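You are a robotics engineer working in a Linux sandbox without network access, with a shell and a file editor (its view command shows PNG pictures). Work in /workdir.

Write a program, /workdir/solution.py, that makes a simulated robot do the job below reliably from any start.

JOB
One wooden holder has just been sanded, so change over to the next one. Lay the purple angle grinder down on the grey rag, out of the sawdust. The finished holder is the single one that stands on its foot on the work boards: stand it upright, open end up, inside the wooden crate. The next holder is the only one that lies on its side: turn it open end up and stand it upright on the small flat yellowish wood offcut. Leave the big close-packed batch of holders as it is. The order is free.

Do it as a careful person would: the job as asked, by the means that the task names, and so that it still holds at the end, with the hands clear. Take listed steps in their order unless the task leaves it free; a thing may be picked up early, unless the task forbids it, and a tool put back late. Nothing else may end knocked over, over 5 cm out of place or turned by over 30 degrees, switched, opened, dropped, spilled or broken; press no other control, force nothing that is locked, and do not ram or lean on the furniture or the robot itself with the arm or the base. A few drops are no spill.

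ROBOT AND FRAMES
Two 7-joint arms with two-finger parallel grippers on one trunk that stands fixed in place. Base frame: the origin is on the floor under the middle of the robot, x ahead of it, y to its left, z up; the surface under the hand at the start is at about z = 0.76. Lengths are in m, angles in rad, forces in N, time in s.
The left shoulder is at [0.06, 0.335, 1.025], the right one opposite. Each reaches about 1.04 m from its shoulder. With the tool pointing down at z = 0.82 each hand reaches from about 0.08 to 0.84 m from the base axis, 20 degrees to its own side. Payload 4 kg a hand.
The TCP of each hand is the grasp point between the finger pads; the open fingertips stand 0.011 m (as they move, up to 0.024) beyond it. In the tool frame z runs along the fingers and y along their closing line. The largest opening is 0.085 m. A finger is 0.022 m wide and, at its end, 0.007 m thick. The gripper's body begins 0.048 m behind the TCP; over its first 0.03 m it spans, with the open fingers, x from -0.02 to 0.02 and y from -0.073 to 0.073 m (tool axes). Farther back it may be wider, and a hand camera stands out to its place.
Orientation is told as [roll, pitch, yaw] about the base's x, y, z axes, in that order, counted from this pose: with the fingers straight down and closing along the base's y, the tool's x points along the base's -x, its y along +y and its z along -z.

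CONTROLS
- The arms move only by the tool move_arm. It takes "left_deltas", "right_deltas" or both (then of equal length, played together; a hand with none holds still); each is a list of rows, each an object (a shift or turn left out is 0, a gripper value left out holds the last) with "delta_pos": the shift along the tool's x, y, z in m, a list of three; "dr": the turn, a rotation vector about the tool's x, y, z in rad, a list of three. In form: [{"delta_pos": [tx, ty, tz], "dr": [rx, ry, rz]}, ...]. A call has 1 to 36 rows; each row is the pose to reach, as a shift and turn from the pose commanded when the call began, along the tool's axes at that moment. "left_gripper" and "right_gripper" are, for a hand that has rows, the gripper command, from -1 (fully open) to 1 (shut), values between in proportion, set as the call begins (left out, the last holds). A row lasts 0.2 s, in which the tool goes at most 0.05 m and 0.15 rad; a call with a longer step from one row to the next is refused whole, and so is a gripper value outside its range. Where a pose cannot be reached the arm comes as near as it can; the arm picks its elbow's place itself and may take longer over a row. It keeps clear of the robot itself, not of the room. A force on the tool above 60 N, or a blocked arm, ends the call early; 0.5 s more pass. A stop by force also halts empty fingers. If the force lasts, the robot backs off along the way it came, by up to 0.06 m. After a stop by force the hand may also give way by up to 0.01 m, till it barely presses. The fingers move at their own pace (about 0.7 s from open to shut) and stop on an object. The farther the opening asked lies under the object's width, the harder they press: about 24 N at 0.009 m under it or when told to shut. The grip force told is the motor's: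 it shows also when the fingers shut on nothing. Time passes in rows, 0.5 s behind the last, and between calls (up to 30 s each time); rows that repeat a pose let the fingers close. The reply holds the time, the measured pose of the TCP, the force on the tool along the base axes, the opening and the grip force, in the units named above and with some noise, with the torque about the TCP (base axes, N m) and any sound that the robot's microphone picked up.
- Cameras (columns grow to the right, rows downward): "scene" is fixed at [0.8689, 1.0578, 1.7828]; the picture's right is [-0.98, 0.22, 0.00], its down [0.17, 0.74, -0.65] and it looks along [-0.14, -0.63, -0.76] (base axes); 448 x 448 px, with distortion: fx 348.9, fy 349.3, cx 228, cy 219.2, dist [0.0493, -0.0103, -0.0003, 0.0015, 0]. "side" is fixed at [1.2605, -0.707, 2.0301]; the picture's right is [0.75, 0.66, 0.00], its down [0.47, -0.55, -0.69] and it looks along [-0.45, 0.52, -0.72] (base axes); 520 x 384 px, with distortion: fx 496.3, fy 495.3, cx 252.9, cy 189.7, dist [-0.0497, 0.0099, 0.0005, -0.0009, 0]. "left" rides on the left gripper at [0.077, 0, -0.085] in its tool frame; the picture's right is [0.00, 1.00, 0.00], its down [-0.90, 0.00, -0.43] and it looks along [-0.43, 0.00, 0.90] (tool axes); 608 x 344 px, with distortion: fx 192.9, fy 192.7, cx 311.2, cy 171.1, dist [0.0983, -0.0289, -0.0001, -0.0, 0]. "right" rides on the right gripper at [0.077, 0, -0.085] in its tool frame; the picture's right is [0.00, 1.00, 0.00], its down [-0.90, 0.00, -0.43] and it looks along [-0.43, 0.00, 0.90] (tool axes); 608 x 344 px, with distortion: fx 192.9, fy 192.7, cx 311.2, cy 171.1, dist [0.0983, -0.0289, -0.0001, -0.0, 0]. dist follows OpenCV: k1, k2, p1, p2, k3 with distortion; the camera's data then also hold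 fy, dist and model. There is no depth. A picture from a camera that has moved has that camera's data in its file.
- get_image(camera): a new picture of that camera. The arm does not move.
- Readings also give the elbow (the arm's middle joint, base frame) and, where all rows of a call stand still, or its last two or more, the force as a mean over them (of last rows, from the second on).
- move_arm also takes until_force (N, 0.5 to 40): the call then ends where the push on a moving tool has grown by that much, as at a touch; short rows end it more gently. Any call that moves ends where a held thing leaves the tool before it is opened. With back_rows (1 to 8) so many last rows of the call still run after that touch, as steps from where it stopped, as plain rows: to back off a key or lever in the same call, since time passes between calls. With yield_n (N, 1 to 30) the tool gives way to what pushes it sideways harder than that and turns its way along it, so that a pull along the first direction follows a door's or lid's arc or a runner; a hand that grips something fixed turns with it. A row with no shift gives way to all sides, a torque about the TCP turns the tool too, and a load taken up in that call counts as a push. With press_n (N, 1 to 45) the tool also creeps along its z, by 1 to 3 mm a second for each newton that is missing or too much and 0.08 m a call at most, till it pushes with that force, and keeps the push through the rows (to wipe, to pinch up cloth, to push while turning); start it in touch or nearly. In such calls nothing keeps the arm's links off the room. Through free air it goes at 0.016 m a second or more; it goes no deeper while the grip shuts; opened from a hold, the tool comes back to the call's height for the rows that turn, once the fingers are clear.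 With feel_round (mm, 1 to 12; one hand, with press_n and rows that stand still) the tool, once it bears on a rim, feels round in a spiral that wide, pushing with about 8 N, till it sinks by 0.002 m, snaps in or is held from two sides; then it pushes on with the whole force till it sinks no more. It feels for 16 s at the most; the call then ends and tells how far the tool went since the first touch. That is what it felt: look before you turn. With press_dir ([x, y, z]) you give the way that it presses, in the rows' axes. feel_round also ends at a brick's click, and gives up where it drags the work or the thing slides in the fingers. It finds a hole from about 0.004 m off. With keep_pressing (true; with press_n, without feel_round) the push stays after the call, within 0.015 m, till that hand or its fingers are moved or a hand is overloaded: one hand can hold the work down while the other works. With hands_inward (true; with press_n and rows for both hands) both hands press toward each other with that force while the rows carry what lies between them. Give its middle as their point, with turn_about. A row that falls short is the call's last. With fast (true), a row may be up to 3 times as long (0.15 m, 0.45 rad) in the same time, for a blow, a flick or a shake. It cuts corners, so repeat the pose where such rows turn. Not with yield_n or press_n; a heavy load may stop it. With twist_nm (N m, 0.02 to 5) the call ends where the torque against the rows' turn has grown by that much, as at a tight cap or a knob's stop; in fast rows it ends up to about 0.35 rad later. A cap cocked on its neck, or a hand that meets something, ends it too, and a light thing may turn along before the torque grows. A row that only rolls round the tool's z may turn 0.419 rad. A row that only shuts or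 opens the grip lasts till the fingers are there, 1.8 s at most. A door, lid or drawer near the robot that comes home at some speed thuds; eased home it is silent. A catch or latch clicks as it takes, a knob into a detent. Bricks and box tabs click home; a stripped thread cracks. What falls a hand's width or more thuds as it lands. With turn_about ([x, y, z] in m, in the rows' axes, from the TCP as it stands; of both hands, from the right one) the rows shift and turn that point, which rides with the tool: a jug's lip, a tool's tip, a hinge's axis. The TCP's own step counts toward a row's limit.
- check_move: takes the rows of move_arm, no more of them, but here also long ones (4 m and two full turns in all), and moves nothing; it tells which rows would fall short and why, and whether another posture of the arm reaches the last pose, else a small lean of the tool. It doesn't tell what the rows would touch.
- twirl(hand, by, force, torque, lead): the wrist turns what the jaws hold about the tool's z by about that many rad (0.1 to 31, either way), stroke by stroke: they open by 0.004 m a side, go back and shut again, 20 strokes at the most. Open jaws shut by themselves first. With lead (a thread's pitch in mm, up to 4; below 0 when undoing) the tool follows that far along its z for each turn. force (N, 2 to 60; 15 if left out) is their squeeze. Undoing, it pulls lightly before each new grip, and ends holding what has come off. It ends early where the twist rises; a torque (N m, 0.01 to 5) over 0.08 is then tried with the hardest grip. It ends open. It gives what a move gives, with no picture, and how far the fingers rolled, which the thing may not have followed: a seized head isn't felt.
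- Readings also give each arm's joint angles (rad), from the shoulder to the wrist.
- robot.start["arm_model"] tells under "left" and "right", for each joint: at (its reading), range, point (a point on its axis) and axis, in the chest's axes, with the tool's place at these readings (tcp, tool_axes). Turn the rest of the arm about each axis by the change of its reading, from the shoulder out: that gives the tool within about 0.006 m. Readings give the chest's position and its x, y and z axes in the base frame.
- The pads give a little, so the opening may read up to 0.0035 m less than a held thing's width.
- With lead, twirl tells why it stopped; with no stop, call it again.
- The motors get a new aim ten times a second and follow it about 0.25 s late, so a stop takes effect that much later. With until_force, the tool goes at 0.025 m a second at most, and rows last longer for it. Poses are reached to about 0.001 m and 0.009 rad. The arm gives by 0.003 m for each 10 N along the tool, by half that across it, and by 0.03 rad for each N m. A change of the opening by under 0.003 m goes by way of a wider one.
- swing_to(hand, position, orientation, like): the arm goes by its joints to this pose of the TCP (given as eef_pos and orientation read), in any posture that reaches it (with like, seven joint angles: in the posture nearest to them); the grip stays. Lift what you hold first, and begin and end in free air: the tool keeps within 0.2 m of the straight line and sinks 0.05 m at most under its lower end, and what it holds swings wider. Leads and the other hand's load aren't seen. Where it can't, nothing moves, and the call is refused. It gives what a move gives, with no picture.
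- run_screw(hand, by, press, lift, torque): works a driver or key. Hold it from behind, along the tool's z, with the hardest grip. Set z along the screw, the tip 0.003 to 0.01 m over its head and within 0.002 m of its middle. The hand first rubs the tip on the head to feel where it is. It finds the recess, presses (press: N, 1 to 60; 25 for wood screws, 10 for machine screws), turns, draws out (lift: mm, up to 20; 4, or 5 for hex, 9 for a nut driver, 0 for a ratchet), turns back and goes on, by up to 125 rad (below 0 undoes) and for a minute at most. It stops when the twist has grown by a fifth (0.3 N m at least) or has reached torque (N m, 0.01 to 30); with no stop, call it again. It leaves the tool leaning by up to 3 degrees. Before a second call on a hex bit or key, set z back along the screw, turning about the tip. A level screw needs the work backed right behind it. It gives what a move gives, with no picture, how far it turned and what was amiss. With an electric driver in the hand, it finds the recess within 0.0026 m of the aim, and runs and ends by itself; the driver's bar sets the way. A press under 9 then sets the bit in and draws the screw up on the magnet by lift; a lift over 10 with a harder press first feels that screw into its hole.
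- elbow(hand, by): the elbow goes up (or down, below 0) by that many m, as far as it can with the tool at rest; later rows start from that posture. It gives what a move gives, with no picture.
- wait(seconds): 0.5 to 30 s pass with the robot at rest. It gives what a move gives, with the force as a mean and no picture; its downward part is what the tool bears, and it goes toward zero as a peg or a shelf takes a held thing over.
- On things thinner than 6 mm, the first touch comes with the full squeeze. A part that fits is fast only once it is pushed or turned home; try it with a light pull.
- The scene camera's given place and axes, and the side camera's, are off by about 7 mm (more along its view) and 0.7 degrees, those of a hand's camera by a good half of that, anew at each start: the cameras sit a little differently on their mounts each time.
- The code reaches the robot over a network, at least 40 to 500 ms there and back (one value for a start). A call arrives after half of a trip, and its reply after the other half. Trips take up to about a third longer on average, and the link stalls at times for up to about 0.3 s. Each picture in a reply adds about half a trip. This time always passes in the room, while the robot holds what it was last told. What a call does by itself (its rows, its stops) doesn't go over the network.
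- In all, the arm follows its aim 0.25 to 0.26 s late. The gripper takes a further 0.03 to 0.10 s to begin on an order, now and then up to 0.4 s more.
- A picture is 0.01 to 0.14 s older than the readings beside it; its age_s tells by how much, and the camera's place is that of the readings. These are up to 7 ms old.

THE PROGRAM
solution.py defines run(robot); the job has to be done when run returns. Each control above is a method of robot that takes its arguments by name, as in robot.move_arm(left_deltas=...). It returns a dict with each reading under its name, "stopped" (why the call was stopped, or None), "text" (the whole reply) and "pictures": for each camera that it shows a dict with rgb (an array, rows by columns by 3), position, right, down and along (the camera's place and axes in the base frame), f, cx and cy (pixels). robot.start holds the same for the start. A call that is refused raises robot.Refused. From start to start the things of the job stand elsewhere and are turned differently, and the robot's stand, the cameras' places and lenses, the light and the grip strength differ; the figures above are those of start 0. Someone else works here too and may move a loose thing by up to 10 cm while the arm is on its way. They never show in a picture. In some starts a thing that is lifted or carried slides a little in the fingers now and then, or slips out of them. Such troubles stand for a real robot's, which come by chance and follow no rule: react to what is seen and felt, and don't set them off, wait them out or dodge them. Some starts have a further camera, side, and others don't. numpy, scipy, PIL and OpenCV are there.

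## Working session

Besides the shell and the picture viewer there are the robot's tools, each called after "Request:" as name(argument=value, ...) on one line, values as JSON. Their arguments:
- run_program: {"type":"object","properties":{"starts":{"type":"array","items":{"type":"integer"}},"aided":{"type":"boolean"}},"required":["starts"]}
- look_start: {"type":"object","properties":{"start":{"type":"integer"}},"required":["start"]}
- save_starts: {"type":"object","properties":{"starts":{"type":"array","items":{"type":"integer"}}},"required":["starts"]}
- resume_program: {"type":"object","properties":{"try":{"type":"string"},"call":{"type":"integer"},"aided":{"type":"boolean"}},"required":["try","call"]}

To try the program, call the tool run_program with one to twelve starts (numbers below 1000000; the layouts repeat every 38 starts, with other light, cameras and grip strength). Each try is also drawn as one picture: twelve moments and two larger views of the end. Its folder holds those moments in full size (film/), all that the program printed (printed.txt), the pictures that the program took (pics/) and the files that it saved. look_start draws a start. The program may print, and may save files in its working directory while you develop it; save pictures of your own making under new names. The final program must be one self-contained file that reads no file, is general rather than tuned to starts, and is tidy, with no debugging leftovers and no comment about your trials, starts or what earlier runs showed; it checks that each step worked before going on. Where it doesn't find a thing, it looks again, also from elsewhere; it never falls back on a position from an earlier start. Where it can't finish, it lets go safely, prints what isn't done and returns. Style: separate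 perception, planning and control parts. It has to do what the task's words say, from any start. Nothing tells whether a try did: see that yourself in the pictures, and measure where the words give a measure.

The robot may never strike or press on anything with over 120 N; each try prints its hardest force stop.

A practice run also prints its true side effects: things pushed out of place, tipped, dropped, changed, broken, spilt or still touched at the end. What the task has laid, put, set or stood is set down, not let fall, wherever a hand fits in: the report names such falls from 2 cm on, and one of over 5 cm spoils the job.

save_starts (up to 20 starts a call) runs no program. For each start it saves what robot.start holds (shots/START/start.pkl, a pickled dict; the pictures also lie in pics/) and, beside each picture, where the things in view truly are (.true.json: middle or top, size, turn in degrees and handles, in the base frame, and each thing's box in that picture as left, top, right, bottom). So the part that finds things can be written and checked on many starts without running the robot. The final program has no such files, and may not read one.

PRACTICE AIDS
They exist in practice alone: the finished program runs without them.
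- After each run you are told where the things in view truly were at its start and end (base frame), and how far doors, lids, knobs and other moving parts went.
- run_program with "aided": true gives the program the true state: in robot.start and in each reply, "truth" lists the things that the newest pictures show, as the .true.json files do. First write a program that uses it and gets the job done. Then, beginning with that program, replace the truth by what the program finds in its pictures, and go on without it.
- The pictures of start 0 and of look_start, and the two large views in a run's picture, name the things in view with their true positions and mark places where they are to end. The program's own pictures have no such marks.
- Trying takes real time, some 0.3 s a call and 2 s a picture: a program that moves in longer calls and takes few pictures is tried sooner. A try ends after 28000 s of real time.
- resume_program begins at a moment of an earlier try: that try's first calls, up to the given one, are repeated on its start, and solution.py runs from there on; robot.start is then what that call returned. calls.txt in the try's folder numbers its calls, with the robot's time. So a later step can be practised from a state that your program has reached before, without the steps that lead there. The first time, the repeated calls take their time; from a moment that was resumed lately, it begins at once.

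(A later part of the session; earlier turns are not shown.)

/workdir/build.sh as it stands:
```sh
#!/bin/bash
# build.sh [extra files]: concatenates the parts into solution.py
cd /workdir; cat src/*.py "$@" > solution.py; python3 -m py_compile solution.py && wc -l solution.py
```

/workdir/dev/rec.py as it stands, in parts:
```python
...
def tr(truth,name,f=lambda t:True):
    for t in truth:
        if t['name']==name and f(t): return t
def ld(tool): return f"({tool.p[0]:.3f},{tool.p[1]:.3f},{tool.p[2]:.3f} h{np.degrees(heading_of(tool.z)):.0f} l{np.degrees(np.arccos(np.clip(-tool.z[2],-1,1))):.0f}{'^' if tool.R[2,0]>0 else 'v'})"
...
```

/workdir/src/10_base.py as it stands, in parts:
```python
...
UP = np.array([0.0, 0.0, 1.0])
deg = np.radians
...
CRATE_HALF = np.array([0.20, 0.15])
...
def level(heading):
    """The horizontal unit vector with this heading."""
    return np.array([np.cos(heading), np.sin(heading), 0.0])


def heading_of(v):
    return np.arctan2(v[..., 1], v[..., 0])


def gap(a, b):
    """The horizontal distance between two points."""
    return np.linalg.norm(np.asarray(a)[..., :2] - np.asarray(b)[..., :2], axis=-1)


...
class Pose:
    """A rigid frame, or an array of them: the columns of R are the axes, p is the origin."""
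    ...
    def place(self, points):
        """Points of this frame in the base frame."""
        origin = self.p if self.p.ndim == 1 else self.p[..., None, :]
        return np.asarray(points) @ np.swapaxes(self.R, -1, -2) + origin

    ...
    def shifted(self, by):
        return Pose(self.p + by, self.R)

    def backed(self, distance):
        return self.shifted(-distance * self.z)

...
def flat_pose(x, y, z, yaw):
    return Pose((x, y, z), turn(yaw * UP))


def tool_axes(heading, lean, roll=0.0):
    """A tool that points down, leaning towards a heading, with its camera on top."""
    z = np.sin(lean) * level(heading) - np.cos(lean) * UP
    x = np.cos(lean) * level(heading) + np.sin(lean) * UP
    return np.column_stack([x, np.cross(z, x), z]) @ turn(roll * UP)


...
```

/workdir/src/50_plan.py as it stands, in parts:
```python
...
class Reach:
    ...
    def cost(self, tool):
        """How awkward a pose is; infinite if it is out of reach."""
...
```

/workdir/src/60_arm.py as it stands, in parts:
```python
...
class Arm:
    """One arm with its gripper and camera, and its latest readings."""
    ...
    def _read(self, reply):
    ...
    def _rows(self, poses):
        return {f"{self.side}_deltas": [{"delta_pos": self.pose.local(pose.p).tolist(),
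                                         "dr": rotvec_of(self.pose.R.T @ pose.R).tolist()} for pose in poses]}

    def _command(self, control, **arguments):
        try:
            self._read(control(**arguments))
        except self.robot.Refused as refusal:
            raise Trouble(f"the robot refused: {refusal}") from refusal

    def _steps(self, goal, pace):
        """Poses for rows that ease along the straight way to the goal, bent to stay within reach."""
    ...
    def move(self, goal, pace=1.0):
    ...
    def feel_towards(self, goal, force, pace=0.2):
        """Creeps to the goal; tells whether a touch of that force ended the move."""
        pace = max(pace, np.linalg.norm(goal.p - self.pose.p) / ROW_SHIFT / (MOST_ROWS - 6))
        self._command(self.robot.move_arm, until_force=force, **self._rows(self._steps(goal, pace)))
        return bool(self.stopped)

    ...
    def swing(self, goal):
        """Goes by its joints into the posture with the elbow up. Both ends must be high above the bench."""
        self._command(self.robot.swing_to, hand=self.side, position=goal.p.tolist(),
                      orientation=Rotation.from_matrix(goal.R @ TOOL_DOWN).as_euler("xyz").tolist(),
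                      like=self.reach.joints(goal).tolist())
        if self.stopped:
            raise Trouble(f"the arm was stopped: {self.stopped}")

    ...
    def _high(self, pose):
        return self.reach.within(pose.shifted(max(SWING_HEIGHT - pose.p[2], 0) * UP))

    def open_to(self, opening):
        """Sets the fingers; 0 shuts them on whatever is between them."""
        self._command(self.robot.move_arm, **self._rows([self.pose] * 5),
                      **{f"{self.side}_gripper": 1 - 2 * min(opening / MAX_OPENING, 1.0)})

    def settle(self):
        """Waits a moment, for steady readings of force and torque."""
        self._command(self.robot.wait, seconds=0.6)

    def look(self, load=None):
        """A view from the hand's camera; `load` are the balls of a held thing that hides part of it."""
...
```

Request:
run_program(starts=[0], aided=true)

```text
start 0: the program crashed; ended at 41 s after 15 calls; force stops 0; side effects: grinder is still touched; picture: runs/005_start0/film.png
truly, at the start (base frame, m): angle grinder middle [0.764, -0.038, 0.816], turned -4.0 degrees; grey rag middle [0.6, 0.189, 0.795]; rough wooden holder middle [1.019, 0.22, 0.841], turned -29.0 degrees; crate top [0.883, 0.653, 0.794], turned 83.0 degrees; rough wooden holder middle [0.635, 0.82, 0.814], turned -160.0 degrees; wood offcut middle [0.509, 0.427, 0.793], turned -111.0 degrees; sanded wooden holder middle [0.381, -0.44, 0.819], turned -89.0 degrees; sanded wooden holder middle [0.453, -0.454, 0.819], turned 91.0 degrees; sanded wooden holder middle [0.453, -0.374, 0.819], turned 179.0 degrees; sanded wooden holder middle [0.384, -0.526, 0.819], turned 0.0 degrees; sanded wooden holder middle [0.456, -0.535, 0.819], turned 0.0 degrees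; sanded wooden holder middle [0.529, -0.461, 0.819], turned -180.0 degrees; sanded wooden holder middle [0.388, -0.607, 0.819], turned -90.0 degrees; sanded wooden holder middle [0.533, -0.537, 0.819], turned -90.0 degrees; sanded wooden holder middle [0.461, -0.613, 0.819], turned -91.0 degrees; sanded wooden holder middle [0.605, -0.452, 0.819], turned -90.0 degrees
truly, at the end (base frame, m): angle grinder middle [0.761, -0.039, 0.816], turned -4.0 degrees; grey rag middle [0.6, 0.189, 0.795]; rough wooden holder middle [1.019, 0.22, 0.841], turned -29.0 degrees; crate top [0.883, 0.653, 0.794], turned 83.0 degrees; rough wooden holder middle [0.635, 0.82, 0.814], turned -160.0 degrees; wood offcut middle [0.509, 0.427, 0.793], turned -111.0 degrees; grinder switch middle [0.795, -0.047, 0.85], slid to -0.0 (shut 0.0, open 0.012); spindle lock button middle [0.876, -0.078, 0.819], slid to -0.0 (shut 0.0, open 0.004); sanding pad middle [0.881, 0.015, 0.831], turned to -3.1 degrees (shut 0.0, open 360.0); speed dial middle [0.685, -0.07, 0.807], turned to 90.0 degrees (shut 0.0, open 180.0); mounted sanding disc middle [0.882, 0.026, 0.832], turned -5.0 degrees; worn sanding disc middle [0.907, -0.162, 0.761], turned -90.0 degrees; grinder cord middle [0.894, -0.269, 0.77]; fresh sanding disc middle [1.07, -0.137, 0.761], turned -80.0 degrees; fresh sanding disc middle [1.096, -0.146, 0.764], turned 80.0 degrees; fresh sanding disc middle [1.11, -0.15, 0.763], turned 110.0 degrees
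truly, parts that move: grinder switch slides from 0 (shut) to 12 (open) mm: -0 at the start, -0 to -0 on the way, -0 at the end; speed dial turns from 0 (shut) to 180 (open) degrees: 90 at the start, 90 to 90 on the way, 90 at the end; spindle lock button slides from 0 (shut) to 4 (open) mm: -0 at the start, -0 to -0 on the way, -0 at the end; sanding pad turns from 0 (shut) to 360 (open) degrees: -0 at the start, -3.1 to -0 on the way, -3.1 at the end
tare [-0.9  0.6 -0.4] [-0.01  0.01 -0.06]
False (0.795,-0.042,0.816 h-7 l20^)
w 0.0648 [1.2 2.4 0.7] [ 0.02 -0.01 -0.02] (0.795,-0.041,0.817 h-6 l20^)
0.01 0.0648 [-0.2  1.  -8.7] [ 0.13 -0.11  0.07] (0.793,-0.043,0.817 h-6 l19^)
{'name': 'angle grinder', 'centre': [0.762, -0.039, 0.816], 'size': [0.291, 0.072, 0.077], 'yaw': -5.0, 'tilt': 97, 'foot_top_z': [0.767, 0.865]}
   STOP 15 move_arm stopped in row 5 (right hand): the arm was blocked; the commanded pose is now the measured one
Traceback (most recent call last):
  File "solution.py", line 1333, in run
    try: _run(rec)
         ~~~~^^^^^
  File "solution.py", line 1289, in run
    Rr.move(pick.shifted(dz*UP),0.3); Rr.settle(); print(dz,Rr.width,Rr.force,Rr.torque,ld(Rr.pose)); Rr.look(); print(tr(robot.truth,'angle grinder'))
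    ~~~~~~~^^^^^^^^^^^^^^^^^^^^^^^^^
  File "solution.py", line 1218, in move
    raise Trouble(f"the arm was stopped: {self.stopped}")
<run_path>.Trouble: the arm was stopped: stopped in row 5 (right hand): the arm was blocked; the commanded pose is now the measured one
```

```bash
cd /workdir; python3 - <<'E'
import pickle
D=pickle.load(open('runs/005_start0/log.pkl','rb'))
for i,(n,kw,r) in enumerate(D['log'],1):
    if i in (4,10,11,12,13,15):
        print(i,n,{k:(v if 'deltas' not in k else [[round(x,4) for x in d['delta_pos']] for d in v]) for k,v in kw.items()})
        print('   ',' | '.join(l for l in r['text'].split('\n') if not l.startswith(('left','chest'))))
E
```

```text
4 swing_to {'hand': 'right', 'position': [0.6802008990110411, -0.08084413726909637, 1.18], 'orientation': [0.0, 0.34906585039886595, 3.0368728984701336], 'like': [0.4771901630006547, 0.8024631311294337, 0.0, 0.2584078043356395, 0.19344316237543105, 1.7816522301420148, -0.5127359795682397]}
    time_s: 21.8 | right_eef_pos: [0.6802, -0.0805, 1.18] | right_orientation: [-0.004, 0.347, 3.034] | right_force: [-0.2, -0.2, -0.1] | right_ft_torque: [0.04, 0.0, 0.01] | right_width: 0.0852 | right_grip_force: 0.0 | right_joint angles: [0.473, 0.805, 0.059, 0.251, 0.134, 1.784, -0.497] | right_elbow: [0.3319, -0.1992, 1.3158]
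10 move_arm {'right_deltas': [[0.0, 0.0, 0.0], [0.0, 0.0, 0.0], [0.0, 0.0, 0.0], [0.0, 0.0, 0.0], [0.0, 0.0, 0.0]], 'right_gripper': 1.0}
    time_s: 34.3 | right_eef_pos: [0.7948, -0.0409, 0.8171] | right_orientation: [0.003, 0.352, 3.037] | right_force: [1.2, 2.4, 0.7] | right_mean force: [0.77, 1.88, 0.77] | right_ft_torque: [0.02, -0.01, -0.02] | right_width: 0.0648 | right_grip_force: 23.2 | right_joint angles: [0.454, 1.192, 0.033, 0.611, 0.178, 1.045, -0.618] | right_elbow: [0.4148, -0.1629, 1.1844] | right joints allow a turn about the tool's z of: [2.618, -3.84]
11 get_image {'camera': 'right'}
    taken
12 move_arm {'right_deltas': [[0.0005, 0.0001, -0.0022], [0.0016, 0.0003, -0.0065], [0.0022, 0.0004, -0.0087]]}
    time_s: 36.3 | right_eef_pos: [0.7922, -0.0431, 0.8172] | right_orientation: [0.0, 0.337, 3.037] | right_force: [-0.4, 1.6, -8.5] | right_ft_torque: [0.26, -0.1, 0.16] | right_width: 0.0648 | right_grip_force: 23.9 | right_joint angles: [0.445, 1.19, 0.026, 0.611, 0.171, 1.056, -0.607] | right_elbow: [0.4134, -0.1665, 1.1823] | right joints allow a turn about the tool's z of: [2.618, -3.84]
13 wait {'seconds': 0.6}
    time_s: 37.7 | right_eef_pos: [0.7927, -0.0432, 0.8171] | right_orientation: [0.0, 0.339, 3.037] | right_force: [-0.2, 1.0, -8.7] | right_mean force: [-0.54, 0.47, -7.4] | right_ft_torque: [0.13, -0.11, 0.07] | right_width: 0.0648 | right_grip_force: 23.7 | right_joint angles: [0.445, 1.19, 0.026, 0.609, 0.171, 1.056, -0.607] | right_elbow: [0.4134, -0.1665, 1.1823]
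15 move_arm {'right_deltas': [[0.001, -0.0003, -0.0026], [0.0031, -0.0008, -0.0078], [0.0057, -0.0014, -0.0144], [0.0078, -0.0019, -0.0196], [0.0088, -0.0022, -0.0222]]}
    time_s: 40.6 | right_eef_pos: [0.7911, -0.0429, 0.8174] | right_orientation: [0.004, 0.326, 3.042] | right_force: [1.1, 0.4, -4.8] | right_ft_torque: [0.32, -0.06, 0.05] | right_width: 0.0648 | right_grip_force: 23.3 | right_joint angles: [0.445, 1.197, 0.024, 0.59, 0.166, 1.08, -0.597] | right_elbow: [0.4165, -0.1643, 1.1787] | right joints allow a turn about the tool's z of: [2.618, -3.84] | stops so far: 1 | stopped in row 5 (right hand): the arm was blocked; the commanded pose is now the measured one
```

```bash
cd /workdir; cat > dev/sheet.py <<'E'
import cv2,glob,sys,numpy as np
# sheet.py run cols width n1 n2 ...
run,cols,w=sys.argv[1],int(sys.argv[2]),int(sys.argv[3])
fs=sorted(glob.glob(f'/workdir/runs/{run}/pics/*.png'))
fs=[f for f in fs if (int(f.split('/')[-1][:3]) in map(int,sys.argv[4:]) if sys.argv[4:] else not f.split('/')[-1].startswith('000'))]
h=int(w*344/608)
def fit(im):
    s=min(w/im.shape[1],h/im.shape[0]); im=cv2.resize(im,None,fx=s,fy=s,interpolation=cv2.INTER_AREA); o=np.zeros((h,w,3),np.uint8); o[:im.shape[0],:im.shape[1]]=im[:h,:w]; return o
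ims=[cv2.putText(fit(cv2.imread(f)),f.split('/')[-1][:-4],(5,15),0,0.5,(0,255,0),1) for f in fs]
while len(ims)%cols: ims.append(ims[0]*0)
cv2.imwrite('/workdir/pics/sheet.png',np.vstack([np.hstack(ims[i:i+cols]) for i in range(0,len(ims),cols)]))
E
python3 dev/sheet.py 005_start0 2 608
```

```text
(no output)
```

View /workdir/pics/sheet.png

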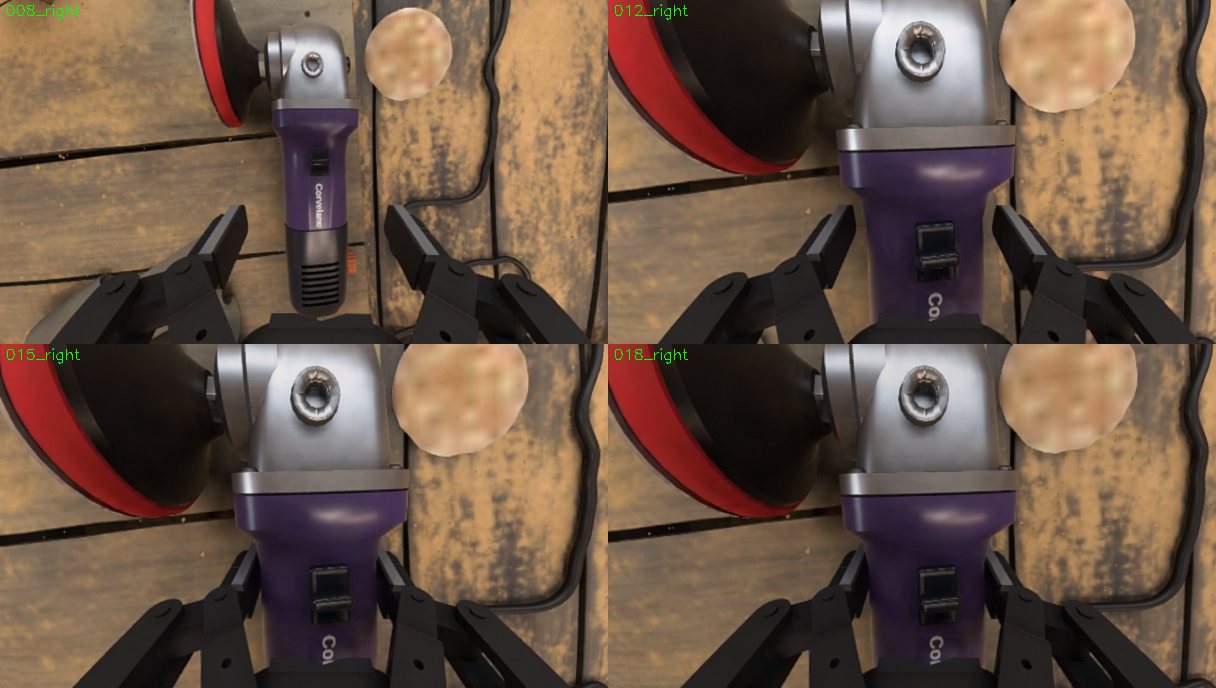

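```bash
cd /workdir; cat > dev/exp1.py <<'E'
def run(robot):
    np.set_printoptions(precision=3,suppress=True)
    L,Rr=Arm(robot,'left'),Arm(robot,'right'); z=0.782
    g=flat_pose(0.764,-0.038,0.816,deg(-6))
    for i in range(8):
        Rr._command(robot.move_arm,**Rr._rows([Rr.pose.shifted(0.006*UP)]*2)); print(i,Rr.stopped,Rr.width,Rr.force,Rr.torque,ld(Rr.pose))
    Rr.move(Rr.pose.shifted(0.1*UP),0.6); Rr.settle(); print(Rr.width,Rr.force,Rr.torque,ld(Rr.pose)); Rr.look(); print(tr(robot.truth,'angle grinder'))
    put=flat_pose(0.6,0.187,g.p[2],deg(-6))@Pose((0.03,0,0),tool_axes(0,deg(20)))
    Rr.move(put.shifted(0.12*UP),0.6); Rr.settle(); print(Rr.width,Rr.force,Rr.torque,ld(Rr.pose)); Rr.look(); robot.get_image(camera='side')
    Rr.move(put.shifted(0.06*UP),0.6)
    for i in range(5):
        t=Rr.feel_towards(put.shifted(-0.005*UP),4); s=Rr.stopped; Rr.settle(); print(t,s,Rr.force,Rr.torque,ld(Rr.pose))
        if Rr.force[2]>-1: break
    Rr.look(); Rr.open_to(0.085); Rr.look(); Rr.move(Rr.pose.backed(0.1),0.5); Rr.look(); print(tr(robot.truth,'angle grinder')); robot.get_image(camera='side')
    Rr.move(Rr._high(Rr.pose)); Rr.swing(Pose((0.45,-0.35,1.2),tool_axes(0,deg(35))))
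    c=flat_pose(0.883,0.653,z,deg(83)); n=c.R[:,1]
    L.open_to(0)
    hook=Pose(c.place((0,0.15-0.012-0.03,0.21-0.012)),tool_axes(heading_of(-n),deg(25)))
    L.move(hook.shifted(0.08*UP)); L.look(); print(L.feel_towards(hook,5),ld(L.pose))
    for f in (3,4,5):
        t=L.feel_towards(hook.shifted(0.045*n),f); L.settle(); print(t,L.force,ld(L.pose)); L.look(); print(tr(robot.truth,'crate'))
    L.move(L.pose.shifted(-0.02*n)); L.move(L.pose.shifted(0.1*UP))
E
./build.sh dev/exp1.py dev/rec.py
```

```text
1330 solution.py
```

Request:
resume_program(try="005_start0", call=10, aided=true)

```text
start 0: the program crashed; ended at 47 s after 9 calls; force stops 0; side effects: grinder is still touched; picture: runs/006_start0/film.png
truly, at the start (base frame, m): angle grinder middle [0.764, -0.038, 0.816], turned -4.0 degrees; grey rag middle [0.6, 0.189, 0.795]; rough wooden holder middle [1.019, 0.22, 0.841], turned -29.0 degrees; crate top [0.883, 0.653, 0.794], turned 83.0 degrees; rough wooden holder middle [0.635, 0.82, 0.814], turned -160.0 degrees; wood offcut middle [0.509, 0.427, 0.793], turned -111.0 degrees; sanded wooden holder middle [0.381, -0.44, 0.819], turned -89.0 degrees; sanded wooden holder middle [0.453, -0.454, 0.819], turned 91.0 degrees; sanded wooden holder middle [0.453, -0.374, 0.819], turned 179.0 degrees; sanded wooden holder middle [0.384, -0.526, 0.819], turned 0.0 degrees; sanded wooden holder middle [0.456, -0.535, 0.819], turned 0.0 degrees; sanded wooden holder middle [0.529, -0.461, 0.819], turned -180.0 degrees; sanded wooden holder middle [0.388, -0.607, 0.819], turned -90.0 degrees; sanded wooden holder middle [0.533, -0.537, 0.819], turned -90.0 degrees; sanded wooden holder middle [0.461, -0.613, 0.819], turned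 -91.0 degrees; sanded wooden holder middle [0.605, -0.452, 0.819], turned -90.0 degrees
truly, at the end (base frame, m): angle grinder middle [0.744, -0.047, 0.819], turned -3.0 degrees; grey rag middle [0.6, 0.189, 0.795]; rough wooden holder middle [1.019, 0.22, 0.841], turned -29.0 degrees; crate top [0.883, 0.653, 0.794], turned 83.0 degrees; rough wooden holder middle [0.635, 0.82, 0.814], turned -160.0 degrees; wood offcut middle [0.509, 0.427, 0.793], turned -111.0 degrees; grinder switch middle [0.777, -0.051, 0.855], slid to -0.0 (shut 0.0, open 0.012); spindle lock button middle [0.86, -0.084, 0.831], slid to -0.0 (shut 0.0, open 0.004); sanding pad middle [0.863, 0.01, 0.832], turned to -18.6 degrees (shut 0.0, open 360.0); speed dial middle [0.669, -0.079, 0.811], turned to 90.0 degrees (shut 0.0, open 180.0); mounted sanding disc middle [0.864, 0.021, 0.832], turned -4.0 degrees; worn sanding disc middle [0.907, -0.162, 0.761], turned -90.0 degrees; grinder cord middle [0.894, -0.273, 0.77]; fresh sanding disc middle [1.07, -0.137, 0.761], turned -80.0 degrees; fresh sanding disc middle [1.096, -0.146, 0.764], turned 80.0 degrees; fresh sanding disc middle [1.11, -0.15, 0.763], turned 110.0 degrees
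truly, parts that move: grinder switch slides from 0 (shut) to 12 (open) mm: -0 at the start, -0 to -0 on the way, -0 at the end; speed dial turns from 0 (shut) to 180 (open) degrees: 90 at the start, 90 to 90 on the way, 90 at the end; spindle lock button slides from 0 (shut) to 4 (open) mm: -0 at the start, -0 to -0 on the way, -0 at the end; sanding pad turns from 0 (shut) to 360 (open) degrees: -0 at the start, -18.6 to 0.1 on the way, -18.6 at the end
0 None 0.0647 [-2.4  0.7 -6.2] [ 0.14 -0.04 -0.01] (0.793,-0.043,0.817 h-7 l20^)
1 None 0.0647 [ 0.6  1.4 -8.3] [ 0.23 -0.13  0.01] (0.793,-0.043,0.817 h-7 l19^)
2 None 0.0647 [ 0.9  2.1 -7.5] [ 0.26 -0.18  0.09] (0.792,-0.043,0.817 h-7 l19^)
3 None 0.0647 [ 0.4  2.8 -7.4] [ 0.3  -0.1   0.16] (0.791,-0.043,0.817 h-7 l19^)
   STOP 5 move_arm stopped in row 2 (right hand): the arm was blocked; the commanded pose is now the measured one
4 stopped in row 2 (right hand): the arm was blocked; the commanded pose is now the measured one 0.0647 [ 0.8  0.6 -4.3] [ 0.36 -0.11  0.02] (0.791,-0.044,0.817 h-6 l19^)
5 None 0.0647 [-0.5  0.9 -7.5] [ 0.26 -0.09 -0.03] (0.789,-0.043,0.817 h-7 l18^)
6 None 0.0647 [ 1.4  2.  -6.5] [ 0.27 -0.08  0.02] (0.788,-0.043,0.818 h-7 l18^)
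7 None 0.0647 [ 1.4  3.5 -8.8] [ 0.34 -0.14  0.17] (0.787,-0.043,0.818 h-7 l18^)
   STOP 9 move_arm stopped in row 8 (right hand): the arm was blocked; the commanded pose is now the measured one
Traceback (most recent call last):
  File "solution.py", line 1329, in run
    try: _run(rec)
         ~~~~^^^^^
  File "solution.py", line 1285, in run
    Rr.move(Rr.pose.shifted(0.1*UP),0.6); Rr.settle(); print(Rr.width,Rr.force,Rr.torque,ld(Rr.pose)); Rr.look(); print(tr(robot.truth,'angle grinder'))
    ~~~~~~~^^^^^^^^^^^^^^^^^^^^^^^^^^^^^
  File "solution.py", line 1218, in move
    raise Trouble(f"the arm was stopped: {self.stopped}")
<run_path>.Trouble: the arm was stopped: stopped in row 8 (right hand): the arm was blocked; the commanded pose is now the measured one
```

```bash
cd /workdir; cat > dev/exp1.py <<'E'
def run(robot):
    np.set_printoptions(precision=3,suppress=True)
    L,Rr=Arm(robot,'left'),Arm(robot,'right'); z=0.782
    p0=Rr.pose
    for i in range(9):
        goal=p0.shifted((-0.03*i,0,0.008))
        Rr._command(robot.move_arm,**Rr._rows(Rr._steps(goal,0.4))); st=Rr.stopped; r=robot.wait(seconds=1); Rr._read(r)
        print(i,st,f'r={gap(Rr.pose.p,Rr.reach.shoulder):.3f}',r['right_mean force'],Rr.torque,ld(Rr.pose),r['right_joint angles'])
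    Rr.look();robot.get_image(camera='side')
    Rr.move(Rr.pose.shifted(0.1*UP),0.6); Rr.settle(); print(Rr.width,Rr.force,Rr.torque,ld(Rr.pose)); Rr.look(); print(tr(robot.truth,'angle grinder'))
    robot.get_image(camera='side')
    c=flat_pose(0.883,0.653,z,deg(83)); n=c.R[:,1]
    L.open_to(0)
    hook=Pose(c.place((0,0.15-0.012-0.03,0.21-0.012)),tool_axes(heading_of(-n),deg(25)))
    L.move(hook.shifted(0.08*UP)); L.look(); print(L.feel_towards(hook,5),ld(L.pose))
    for f in (3,4,5):
        t=L.feel_towards(hook.shifted(0.045*n),f); L.settle(); print(t,L.force,ld(L.pose)); L.look(); print(tr(robot.truth,'crate'))
    L.move(L.pose.shifted(-0.02*n)); L.move(L.pose.shifted(0.1*UP))
    L.move(Pose((1.03,0.3,1.1),tool_axes(0,deg(75)))); print(ld(L.pose))
    L.move(Pose((1.08,0.3,1.0),tool_axes(0,deg(85)))); print(ld(L.pose))
    L.move(Pose((1.08,0.3,1.1),tool_axes(0,deg(85)))); print(ld(L.pose))
E
./build.sh dev/exp1.py dev/rec.py
```

```text
1329 solution.py
```

Request:
resume_program(try="005_start0", call=10, aided=true)

```text
start 0: the program ran to its end; ended at 111 s after 42 calls; force stops 0; side effects: grinder is still touched; picture: runs/007_start0/film.png
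truly, at the start (base frame, m): angle grinder middle [0.764, -0.038, 0.816], turned -4.0 degrees; grey rag middle [0.6, 0.189, 0.795]; rough wooden holder middle [1.019, 0.22, 0.841], turned -29.0 degrees; crate top [0.883, 0.653, 0.794], turned 83.0 degrees; rough wooden holder middle [0.635, 0.82, 0.814], turned -160.0 degrees; wood offcut middle [0.509, 0.427, 0.793], turned -111.0 degrees; sanded wooden holder middle [0.381, -0.44, 0.819], turned -89.0 degrees; sanded wooden holder middle [0.453, -0.454, 0.819], turned 91.0 degrees; sanded wooden holder middle [0.453, -0.374, 0.819], turned 179.0 degrees; sanded wooden holder middle [0.384, -0.526, 0.819], turned 0.0 degrees; sanded wooden holder middle [0.456, -0.535, 0.819], turned 0.0 degrees; sanded wooden holder middle [0.529, -0.461, 0.819], turned -180.0 degrees; sanded wooden holder middle [0.388, -0.607, 0.819], turned -90.0 degrees; sanded wooden holder middle [0.533, -0.537, 0.819], turned -90.0 degrees; sanded wooden holder middle [0.461, -0.613, 0.819], turned -91.0 degrees; sanded wooden holder middle [0.605, -0.452, 0.819], turned -90.0 degrees
truly, at the end (base frame, m): angle grinder middle [0.527, -0.038, 0.896], turned -6.0 degrees; grey rag middle [0.6, 0.189, 0.795]; rough wooden holder middle [1.019, 0.22, 0.841], turned -29.0 degrees; crate top [0.881, 0.653, 0.794], turned 83.0 degrees; rough wooden holder middle [0.635, 0.82, 0.814], turned -160.0 degrees; wood offcut middle [0.509, 0.427, 0.793], turned -111.0 degrees; grinder switch middle [0.54, -0.04, 0.943], slid to -0.0 (shut 0.0, open 0.012); spindle lock button middle [0.623, -0.078, 0.959], slid to -0.0 (shut 0.0, open 0.004); sanding pad middle [0.632, 0.016, 0.957], turned to -109.3 degrees (shut 0.0, open 360.0); mounted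 sanding disc middle [0.633, 0.027, 0.957], turned 173.0 degrees; speed dial middle [0.461, -0.068, 0.858], turned to 90.0 degrees (shut 0.0, open 180.0); sanded wooden holder middle [0.453, -0.374, 0.819], turned 179.0 degrees; grinder cord middle [0.836, -0.259, 0.775]; worn sanding disc middle [0.907, -0.162, 0.761], turned -90.0 degrees; sanded wooden holder middle [0.605, -0.452, 0.819], turned -90.0 degrees; sanded wooden holder middle [0.529, -0.461, 0.819], turned -180.0 degrees
truly, parts that move: grinder switch slides from 0 (shut) to 12 (open) mm: -0 at the start, -0 to -0 on the way, -0 at the end; spindle lock button slides from 0 (shut) to 4 (open) mm: -0 at the start, -0 to -0 on the way, -0 at the end; sanding pad turns from 0 (shut) to 360 (open) degrees: 0.1 at the start, -109.3 to 0.1 on the way, -109.3 at the end; speed dial turns from 0 (shut) to 180 (open) degrees: 90 at the start, 90 to 90 on the way, 90 at the end
0 None r=0.788 [-1.26, 0.77, -6.61] [ 0.17 -0.09  0.09] (0.794,-0.042,0.817 h-7 l20^) [0.447, 1.196, 0.023, 0.602, 0.178, 1.058, -0.609]
1 None r=0.760 [-0.04, 0.9, -8.8] [ 0.17 -0.06  0.14] (0.764,-0.042,0.817 h-7 l19^) [0.473, 1.105, 0.033, 0.805, 0.19, 0.958, -0.653]
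2 None r=0.731 [0.87, -1.41, -10.61] [-0.02  0.07  0.  ] (0.732,-0.042,0.817 h-9 l20^) [0.511, 1.03, 0.054, 0.976, 0.206, 0.873, -0.705]
3 None r=0.705 [0.03, -0.04, -12.67] [-0.02  0.04  0.08] (0.704,-0.042,0.818 h-9 l19^) [0.534, 0.969, 0.059, 1.108, 0.209, 0.81, -0.735]
4 None r=0.684 [0.42, -0.07, -15.2] [-0.09 -0.03  0.05] (0.679,-0.039,0.848 h-4 l22^) [0.574, 0.855, 0.084, 1.267, 0.223, 0.714, -0.789]
5 None r=0.653 [0.72, -0.17, -15.41] [-0.1   0.    0.07] (0.645,-0.040,0.829 h-7 l20^) [0.609, 0.841, 0.093, 1.358, 0.229, 0.688, -0.815]
6 None r=0.626 [0.55, -0.06, -15.21] [-0.11  0.    0.04] (0.615,-0.041,0.826 h-7 l20^) [0.654, 0.796, 0.117, 1.477, 0.239, 0.618, -0.869]
7 None r=0.599 [0.57, -0.33, -15.2] [-0.08 -0.03  0.07] (0.585,-0.042,0.825 h-7 l20^) [0.703, 0.754, 0.14, 1.576, 0.25, 0.567, -0.915]
8 None r=0.573 [0.69, -0.14, -15.34] [-0.1  -0.02  0.1 ] (0.554,-0.041,0.825 h-7 l20^) [0.764, 0.714, 0.168, 1.67, 0.26, 0.524, -0.967]
0.0625 [  0.6   0.  -15.1] [-0.07 -0.01  0.07] (0.553,-0.040,0.924 h-7 l20^)
{'name': 'angle grinder', 'centre': [0.528, -0.036, 0.901], 'size': [0.291, 0.072, 0.077], 'yaw': -6.0, 'tilt': 89, 'foot_top_z': [0.794, 1.009]}
False (0.775,0.667,0.980 h-7 l25^)
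True [0.2 0.  0.6] (0.763,0.668,0.980 h-7 l25^)
{'name': 'crate', 'top': [0.882, 0.653, 0.794], 'size': [0.326, 0.274], 'yaw': 83.0}
True [ 0.1 -0.3 -1. ] (0.763,0.668,0.980 h-7 l25^)
{'name': 'crate', 'top': [0.882, 0.653, 0.794], 'size': [0.326, 0.274], 'yaw': 83.0}
True [ 0.  -0.7  0.6] (0.762,0.668,0.980 h-7 l25^)
{'name': 'crate', 'top': [0.881, 0.653, 0.794], 'size': [0.326, 0.274], 'yaw': 83.0}
(1.030,0.298,1.098 h-0 l75^)
(1.080,0.302,1.004 h0 l85^)
(1.080,0.299,1.097 h-0 l85^)
```

```bash
cd /workdir; ls runs/007_start0/pics; python3 dev/sheet.py 007_start0 3 608
```

```text
040_right.json
040_right.png
041_side.json
041_side.png
045_right.json
045_right.png
046_side.json
046_side.png
050_left.json
050_left.png
055_left.json
055_left.png
058_left.json
058_left.png
062_left.json
062_left.png
```

View /workdir/pics/sheet.png

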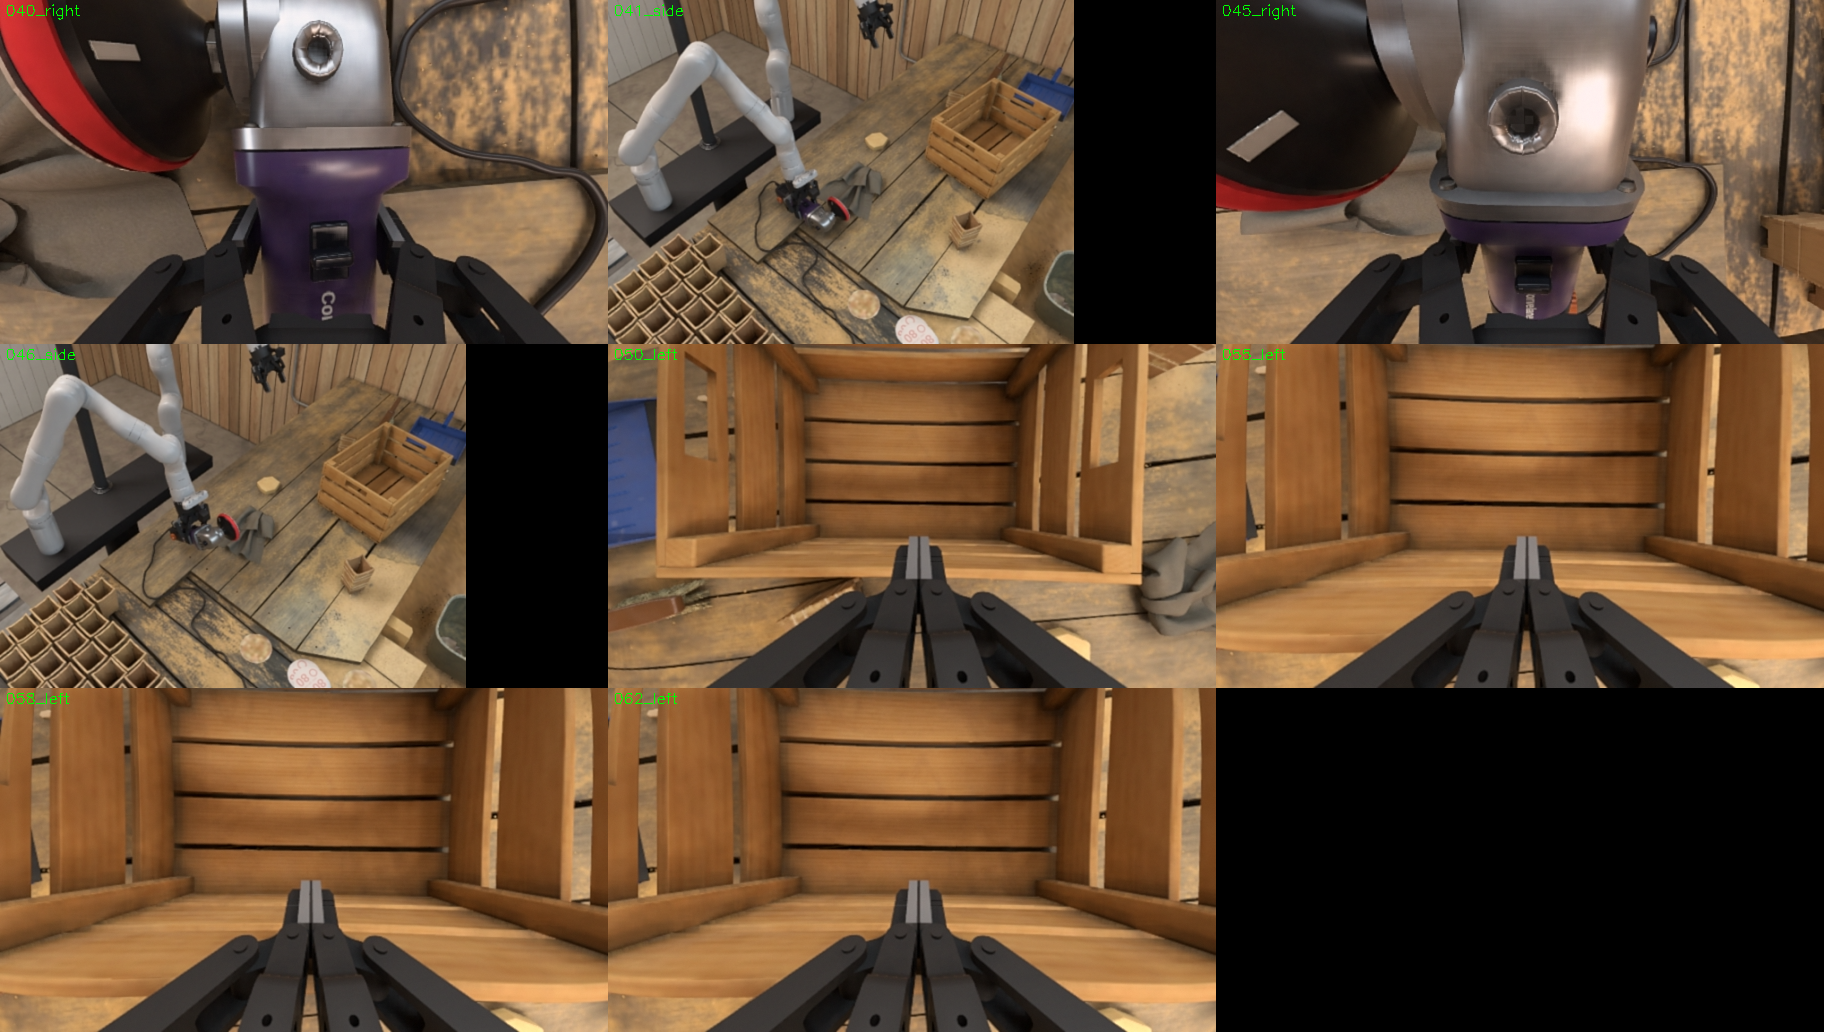

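```bash
cd /workdir; sed -n 24,36p runs/007_start0/calls.txt; cat > dev/exp1.py <<'E'
def run(robot):
    np.set_printoptions(precision=3,suppress=True)
    L,Rr=Arm(robot,'left'),Arm(robot,'right'); z=0.782
    p0=Rr.pose
    def rep(i):
        r=robot.wait(seconds=1); Rr._read(r); Rr.look(); g=tr(robot.truth,'angle grinder')
        print(i,Rr.width,r['right_mean force'],Rr.torque,ld(Rr.pose),np.array(g['centre'])-Rr.pose.p,g['tilt'],g['foot_top_z'])
    for i in range(8):
        Rr.move(p0.shifted((0,0,0.015*i)),0.3); rep(i)
    for i in range(3):
        robot.wait(seconds=8); rep(i)
    Rr.move(p0.shifted((0,0,0.02)),0.3); rep(i)
    Rr.move(p0.shifted((0,0,0.12)),0.6); rep(i)
E
./build.sh dev/exp1.py dev/rec.py
```

```text
24 60.5 s wait
25 62.4 s move_arm
26 64.2 s wait
27 66.8 s move_arm
28 68.5 s wait
29 68.8 s get_image
30 69.5 s get_image
31 72.1 s move_arm
32 73.5 s wait
33 73.8 s get_image
34 74.4 s get_image
35 77.1 s move_arm
36 81.0 s move_arm
1321 solution.py
```

Request:
resume_program(try="007_start0", call=28, aided=true)

```text
start 0: the program ran to its end; ended at 144 s after 39 calls; force stops 0; side effects: grinder is still touched; picture: runs/008_start0/film.png
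truly, at the start (base frame, m): angle grinder middle [0.764, -0.038, 0.816], turned -4.0 degrees; grey rag middle [0.6, 0.189, 0.795]; rough wooden holder middle [1.019, 0.22, 0.841], turned -29.0 degrees; crate top [0.883, 0.653, 0.794], turned 83.0 degrees; rough wooden holder middle [0.635, 0.82, 0.814], turned -160.0 degrees; wood offcut middle [0.509, 0.427, 0.793], turned -111.0 degrees; sanded wooden holder middle [0.381, -0.44, 0.819], turned -89.0 degrees; sanded wooden holder middle [0.453, -0.454, 0.819], turned 91.0 degrees; sanded wooden holder middle [0.453, -0.374, 0.819], turned 179.0 degrees; sanded wooden holder middle [0.384, -0.526, 0.819], turned 0.0 degrees; sanded wooden holder middle [0.456, -0.535, 0.819], turned 0.0 degrees; sanded wooden holder middle [0.529, -0.461, 0.819], turned -180.0 degrees; sanded wooden holder middle [0.388, -0.607, 0.819], turned -90.0 degrees; sanded wooden holder middle [0.533, -0.537, 0.819], turned -90.0 degrees; sanded wooden holder middle [0.461, -0.613, 0.819], turned -91.0 degrees; sanded wooden holder middle [0.605, -0.452, 0.819], turned -90.0 degrees
truly, at the end (base frame, m): angle grinder middle [0.528, -0.036, 0.934], turned -4.0 degrees; grey rag middle [0.6, 0.189, 0.795]; rough wooden holder middle [1.019, 0.22, 0.841], turned -29.0 degrees; crate top [0.883, 0.653, 0.794], turned 83.0 degrees; rough wooden holder middle [0.635, 0.82, 0.814], turned -160.0 degrees; wood offcut middle [0.509, 0.427, 0.793], turned -111.0 degrees; grinder switch middle [0.56, -0.044, 0.97], slid to -0.0 (shut 0.0, open 0.012); spindle lock button middle [0.643, -0.075, 0.943], slid to -0.0 (shut 0.0, open 0.004); speed dial middle [0.452, -0.066, 0.922], turned to 90.0 degrees (shut 0.0, open 180.0); sanding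 pad middle [0.647, 0.019, 0.954], turned to -245.8 degrees (shut 0.0, open 360.0); mounted sanding disc middle [0.648, 0.029, 0.956], turned 156.0 degrees; sanded wooden holder middle [0.453, -0.374, 0.819], turned 179.0 degrees; grinder cord middle [0.824, -0.252, 0.791]; worn sanding disc middle [0.907, -0.162, 0.761], turned -90.0 degrees; sanded wooden holder middle [0.605, -0.452, 0.819], turned -90.0 degrees; sanded wooden holder middle [0.529, -0.461, 0.819], turned -180.0 degrees
truly, parts that move: grinder switch slides from 0 (shut) to 12 (open) mm: -0 at the start, -0 to -0 on the way, -0 at the end; spindle lock button slides from 0 (shut) to 4 (open) mm: -0 at the start, -0 to -0 on the way, -0 at the end; sanding pad turns from 0 (shut) to 360 (open) degrees: 0.1 at the start, -246.4 to 0.1 on the way, -245.8 at the end; speed dial turns from 0 (shut) to 180 (open) degrees: 90 at the start, 90 to 90 on the way, 90 at the end
0 0.0643 [6.38, 2.1, 13.51] [ 0.28 -0.14  0.34] (0.556,-0.040,0.813 h-5 l20^) [-0.029  0.004  0.003] 97 [0.767, 0.865]
1 0.0643 [0.51, 3.68, -5.85] [0.39 0.04 0.34] (0.549,-0.042,0.813 h-6 l19^) [-0.029  0.003  0.003] 97 [0.767, 0.865]
2 0.0643 [0.76, -0.21, -15.19] [-0.07 -0.02  0.09] (0.557,-0.043,0.842 h-10 l20^) [-0.029  0.004  0.002] 96 [0.793, 0.896]
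3 0.0643 [0.6, -0.53, -15.49] [-0.06  0.    0.06] (0.556,-0.040,0.859 h-4 l20^) [-0.029  0.004  0.002] 98 [0.807, 0.914]
4 0.0643 [0.69, -0.04, -15.4] [-0.09 -0.03  0.06] (0.557,-0.039,0.874 h-5 l20^) [-0.029  0.003  0.001] 97 [0.822, 0.928]
5 0.0643 [0.6, -0.05, -15.74] [-0.08 -0.04  0.06] (0.556,-0.039,0.889 h-5 l20^) [-0.029  0.004  0.001] 97 [0.837, 0.944]
6 0.0643 [0.53, -0.15, -15.58] [-0.08 -0.05  0.09] (0.557,-0.040,0.903 h-5 l20^) [-0.029  0.004  0.002] 97 [0.851, 0.958]
7 0.0643 [0.45, 0.03, -15.68] [-0.08 -0.05  0.08] (0.557,-0.039,0.919 h-5 l20^) [-0.029  0.004  0.001] 97 [0.867, 0.974]
0 0.0643 [0.65, -0.26, -15.67] [-0.04 -0.11  0.06] (0.557,-0.039,0.919 h-5 l20^) [-0.029  0.004  0.001] 97 [0.867, 0.974]
1 0.0643 [0.67, 0.0, -15.54] [-0.07 -0.09  0.1 ] (0.557,-0.039,0.919 h-5 l20^) [-0.029  0.004  0.001] 97 [0.866, 0.974]
2 0.0643 [0.72, -0.06, -15.64] [-0.08 -0.06  0.09] (0.557,-0.039,0.919 h-5 l20^) [-0.029  0.004  0.001] 97 [0.866, 0.974]
2 0.0643 [0.62, 0.03, -15.4] [-0.09  0.    0.03] (0.557,-0.040,0.833 h-5 l20^) [-0.029  0.003  0.002] 97 [0.779, 0.89]
2 0.0643 [0.71, -0.23, -15.51] [-0.09 -0.09  0.09] (0.557,-0.039,0.933 h-6 l20^) [-0.029  0.003  0.001] 97 [0.879, 0.99]
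```

```bash
cd /workdir; cat > dev/exp1.py <<'E'
def run(robot):
    np.set_printoptions(precision=3,suppress=True)
    L,Rr=Arm(robot,'left'),Arm(robot,'right'); z=0.782
    for a in (L,Rr): a.move(a._high(a.pose))
    Rr.swing(Pose((0.45,-0.35,1.2),tool_axes(0,deg(35))))
    L.swing(Pose((0.6,0.5,1.2),tool_axes(0,deg(35)))); L.look()
    c=tr(robot.truth,'crate'); c=flat_pose(*c['top'][:2],z,deg(c['yaw']))
    n=max([level(c.yaw+k*np.pi/2) for k in range(4)],key=lambda n:n@(L.reach.shoulder-c.p)); half=np.abs(c.R.T@n)[:2]@CRATE_HALF
    L.open_to(0)
    hook=Pose(c.p+n*(half-0.012-0.022)+UP*(0.21-0.015),tool_axes(heading_of(-n),deg(33)))
    print(L.reach.cost(hook))
    L.move(hook.backed(0.03).shifted(0.05*UP-0.01*n)); print(L.feel_towards(hook,5),ld(L.pose))
    print(L.feel_towards(hook.shifted(0.045*n),3),ld(L.pose))
    def rep():
        f=L.force; L.look(); print(f,ld(L.pose),tr(robot.truth,'crate'))
    for d in (0.01,0.02,0.03,0.04):
        L.move(L.pose.shifted(d*n),0.2); rep()
    robot.get_image(camera='scene')
    L.move(L.pose.shifted(-0.015*n)); L.move(L.pose.shifted(0.1*UP)); rep()
    c=tr(robot.truth,'crate'); c=flat_pose(*c['top'][:2],z,deg(c['yaw']))
    push=Pose(c.p+n*(half+0.04)+UP*0.125,tool_axes(heading_of(-n),deg(60)))
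    L.move(push.shifted(0.15*UP+0.03*n)); L.move(push.shifted(0.03*n)); print(L.feel_towards(push.shifted(-0.04*n),3),ld(L.pose))
    for d in (0.01,0.02,0.03,0.04):
        L.move(L.pose.shifted(-d*n),0.2); rep()
    L.move(L.pose.backed(0.08))
E
./build.sh dev/exp1.py dev/rec.py
```

```text
1333 solution.py
```

Request:
run_program(starts=[14], aided=true)

```text
start 14: the program ran to its end; ended at 64 s after 33 calls; force stops 0; side effects: none; picture: runs/009_start14/film.png
truly, at the start (base frame, m): angle grinder middle [0.764, -0.038, 0.816], turned -4.0 degrees; grey rag middle [0.6, 0.189, 0.795]; rough wooden holder middle [0.807, 0.223, 0.841], turned 146.0 degrees; crate top [0.966, 0.647, 0.794], turned -77.0 degrees; rough wooden holder middle [0.635, 0.82, 0.814], turned -160.0 degrees; wood offcut middle [0.61, 0.607, 0.793], turned -8.0 degrees; sanded wooden holder middle [0.381, -0.44, 0.819], turned -89.0 degrees; sanded wooden holder middle [0.453, -0.454, 0.819], turned 91.0 degrees; sanded wooden holder middle [0.453, -0.374, 0.819], turned 179.0 degrees; sanded wooden holder middle [0.384, -0.526, 0.819], turned 0.0 degrees; sanded wooden holder middle [0.456, -0.535, 0.819], turned 0.0 degrees; sanded wooden holder middle [0.529, -0.461, 0.819], turned -180.0 degrees; sanded wooden holder middle [0.533, -0.537, 0.819], turned -90.0 degrees; sanded wooden holder middle [0.388, -0.607, 0.819], turned -90.0 degrees; sanded wooden holder middle [0.461, -0.613, 0.819], turned -91.0 degrees; sanded wooden holder middle [0.605, -0.452, 0.819], turned -90.0 degrees
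truly, at the end (base frame, m): angle grinder middle [0.764, -0.038, 0.816], turned -4.0 degrees; grey rag middle [0.6, 0.189, 0.795]; rough wooden holder middle [0.807, 0.223, 0.841], turned 146.0 degrees; crate top [0.977, 0.647, 0.794], turned -78.0 degrees; rough wooden holder middle [0.635, 0.82, 0.814], turned -160.0 degrees; wood offcut middle [0.61, 0.607, 0.793], turned -8.0 degrees; wooden crate middle [0.977, 0.647, 0.887], turned -78.0 degrees; sanded wooden holder middle [0.453, -0.374, 0.819], turned 179.0 degrees; sanded wooden holder middle [0.453, -0.454, 0.819], turned 91.0 degrees; sanded wooden holder middle [0.381, -0.44, 0.819], turned -89.0 degrees; sanded wooden holder middle [0.529, -0.461, 0.819], turned -180.0 degrees; wood chip middle [0.891, 0.944, 0.785], turned 108.0 degrees; sanded wooden holder middle [0.456, -0.535, 0.819], turned 0.0 degrees; sanded wooden holder middle [0.605, -0.452, 0.819], turned -90.0 degrees; sanded wooden holder middle [0.384, -0.526, 0.819], turned 0.0 degrees; sanded wooden holder middle [0.533, -0.537, 0.819], turned -90.0 degrees
0.09376650239679456
False (0.855,0.621,0.978 h13 l33^)
True (0.854,0.621,0.978 h13 l33^)
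[7.1 2.6 3.7] (0.847,0.619,0.980 h13 l33^) {'name': 'crate', 'top': [0.96, 0.645, 0.794], 'size': [0.326, 0.274], 'yaw': -77.0}
[9.4 1.9 6.6] (0.828,0.614,0.983 h13 l33^) {'name': 'crate', 'top': [0.944, 0.641, 0.794], 'size': [0.326, 0.274], 'yaw': -77.0}
[10.7  2.9  8. ] (0.801,0.607,0.986 h13 l34^) {'name': 'crate', 'top': [0.92, 0.635, 0.794], 'size': [0.326, 0.274], 'yaw': -77.0}
[10.2  2.7  7.8] (0.762,0.599,0.986 h13 l34^) {'name': 'crate', 'top': [0.883, 0.627, 0.794], 'size': [0.326, 0.274], 'yaw': -77.0}
[-0.1  0.  -0.1] (0.772,0.602,1.078 h13 l33^) {'name': 'crate', 'top': [0.883, 0.627, 0.794], 'size': [0.326, 0.274], 'yaw': -77.0}
True (0.712,0.587,0.906 h13 l60^)
[-6.4 -1.9  2.8] (0.718,0.589,0.907 h13 l60^) {'name': 'crate', 'top': [0.89, 0.628, 0.794], 'size': [0.326, 0.274], 'yaw': -77.0}
[-7.7 -0.7  2.6] (0.738,0.593,0.907 h13 l60^) {'name': 'crate', 'top': [0.91, 0.632, 0.794], 'size': [0.326, 0.274], 'yaw': -78.0}
[-6.2 -1.8  2.2] (0.766,0.599,0.908 h13 l60^) {'name': 'crate', 'top': [0.938, 0.638, 0.794], 'size': [0.326, 0.274], 'yaw': -78.0}
[-8.1 -1.5  2.4] (0.805,0.610,0.908 h13 l60^) {'name': 'crate', 'top': [0.977, 0.647, 0.794], 'size': [0.326, 0.274], 'yaw': -78.0}
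```

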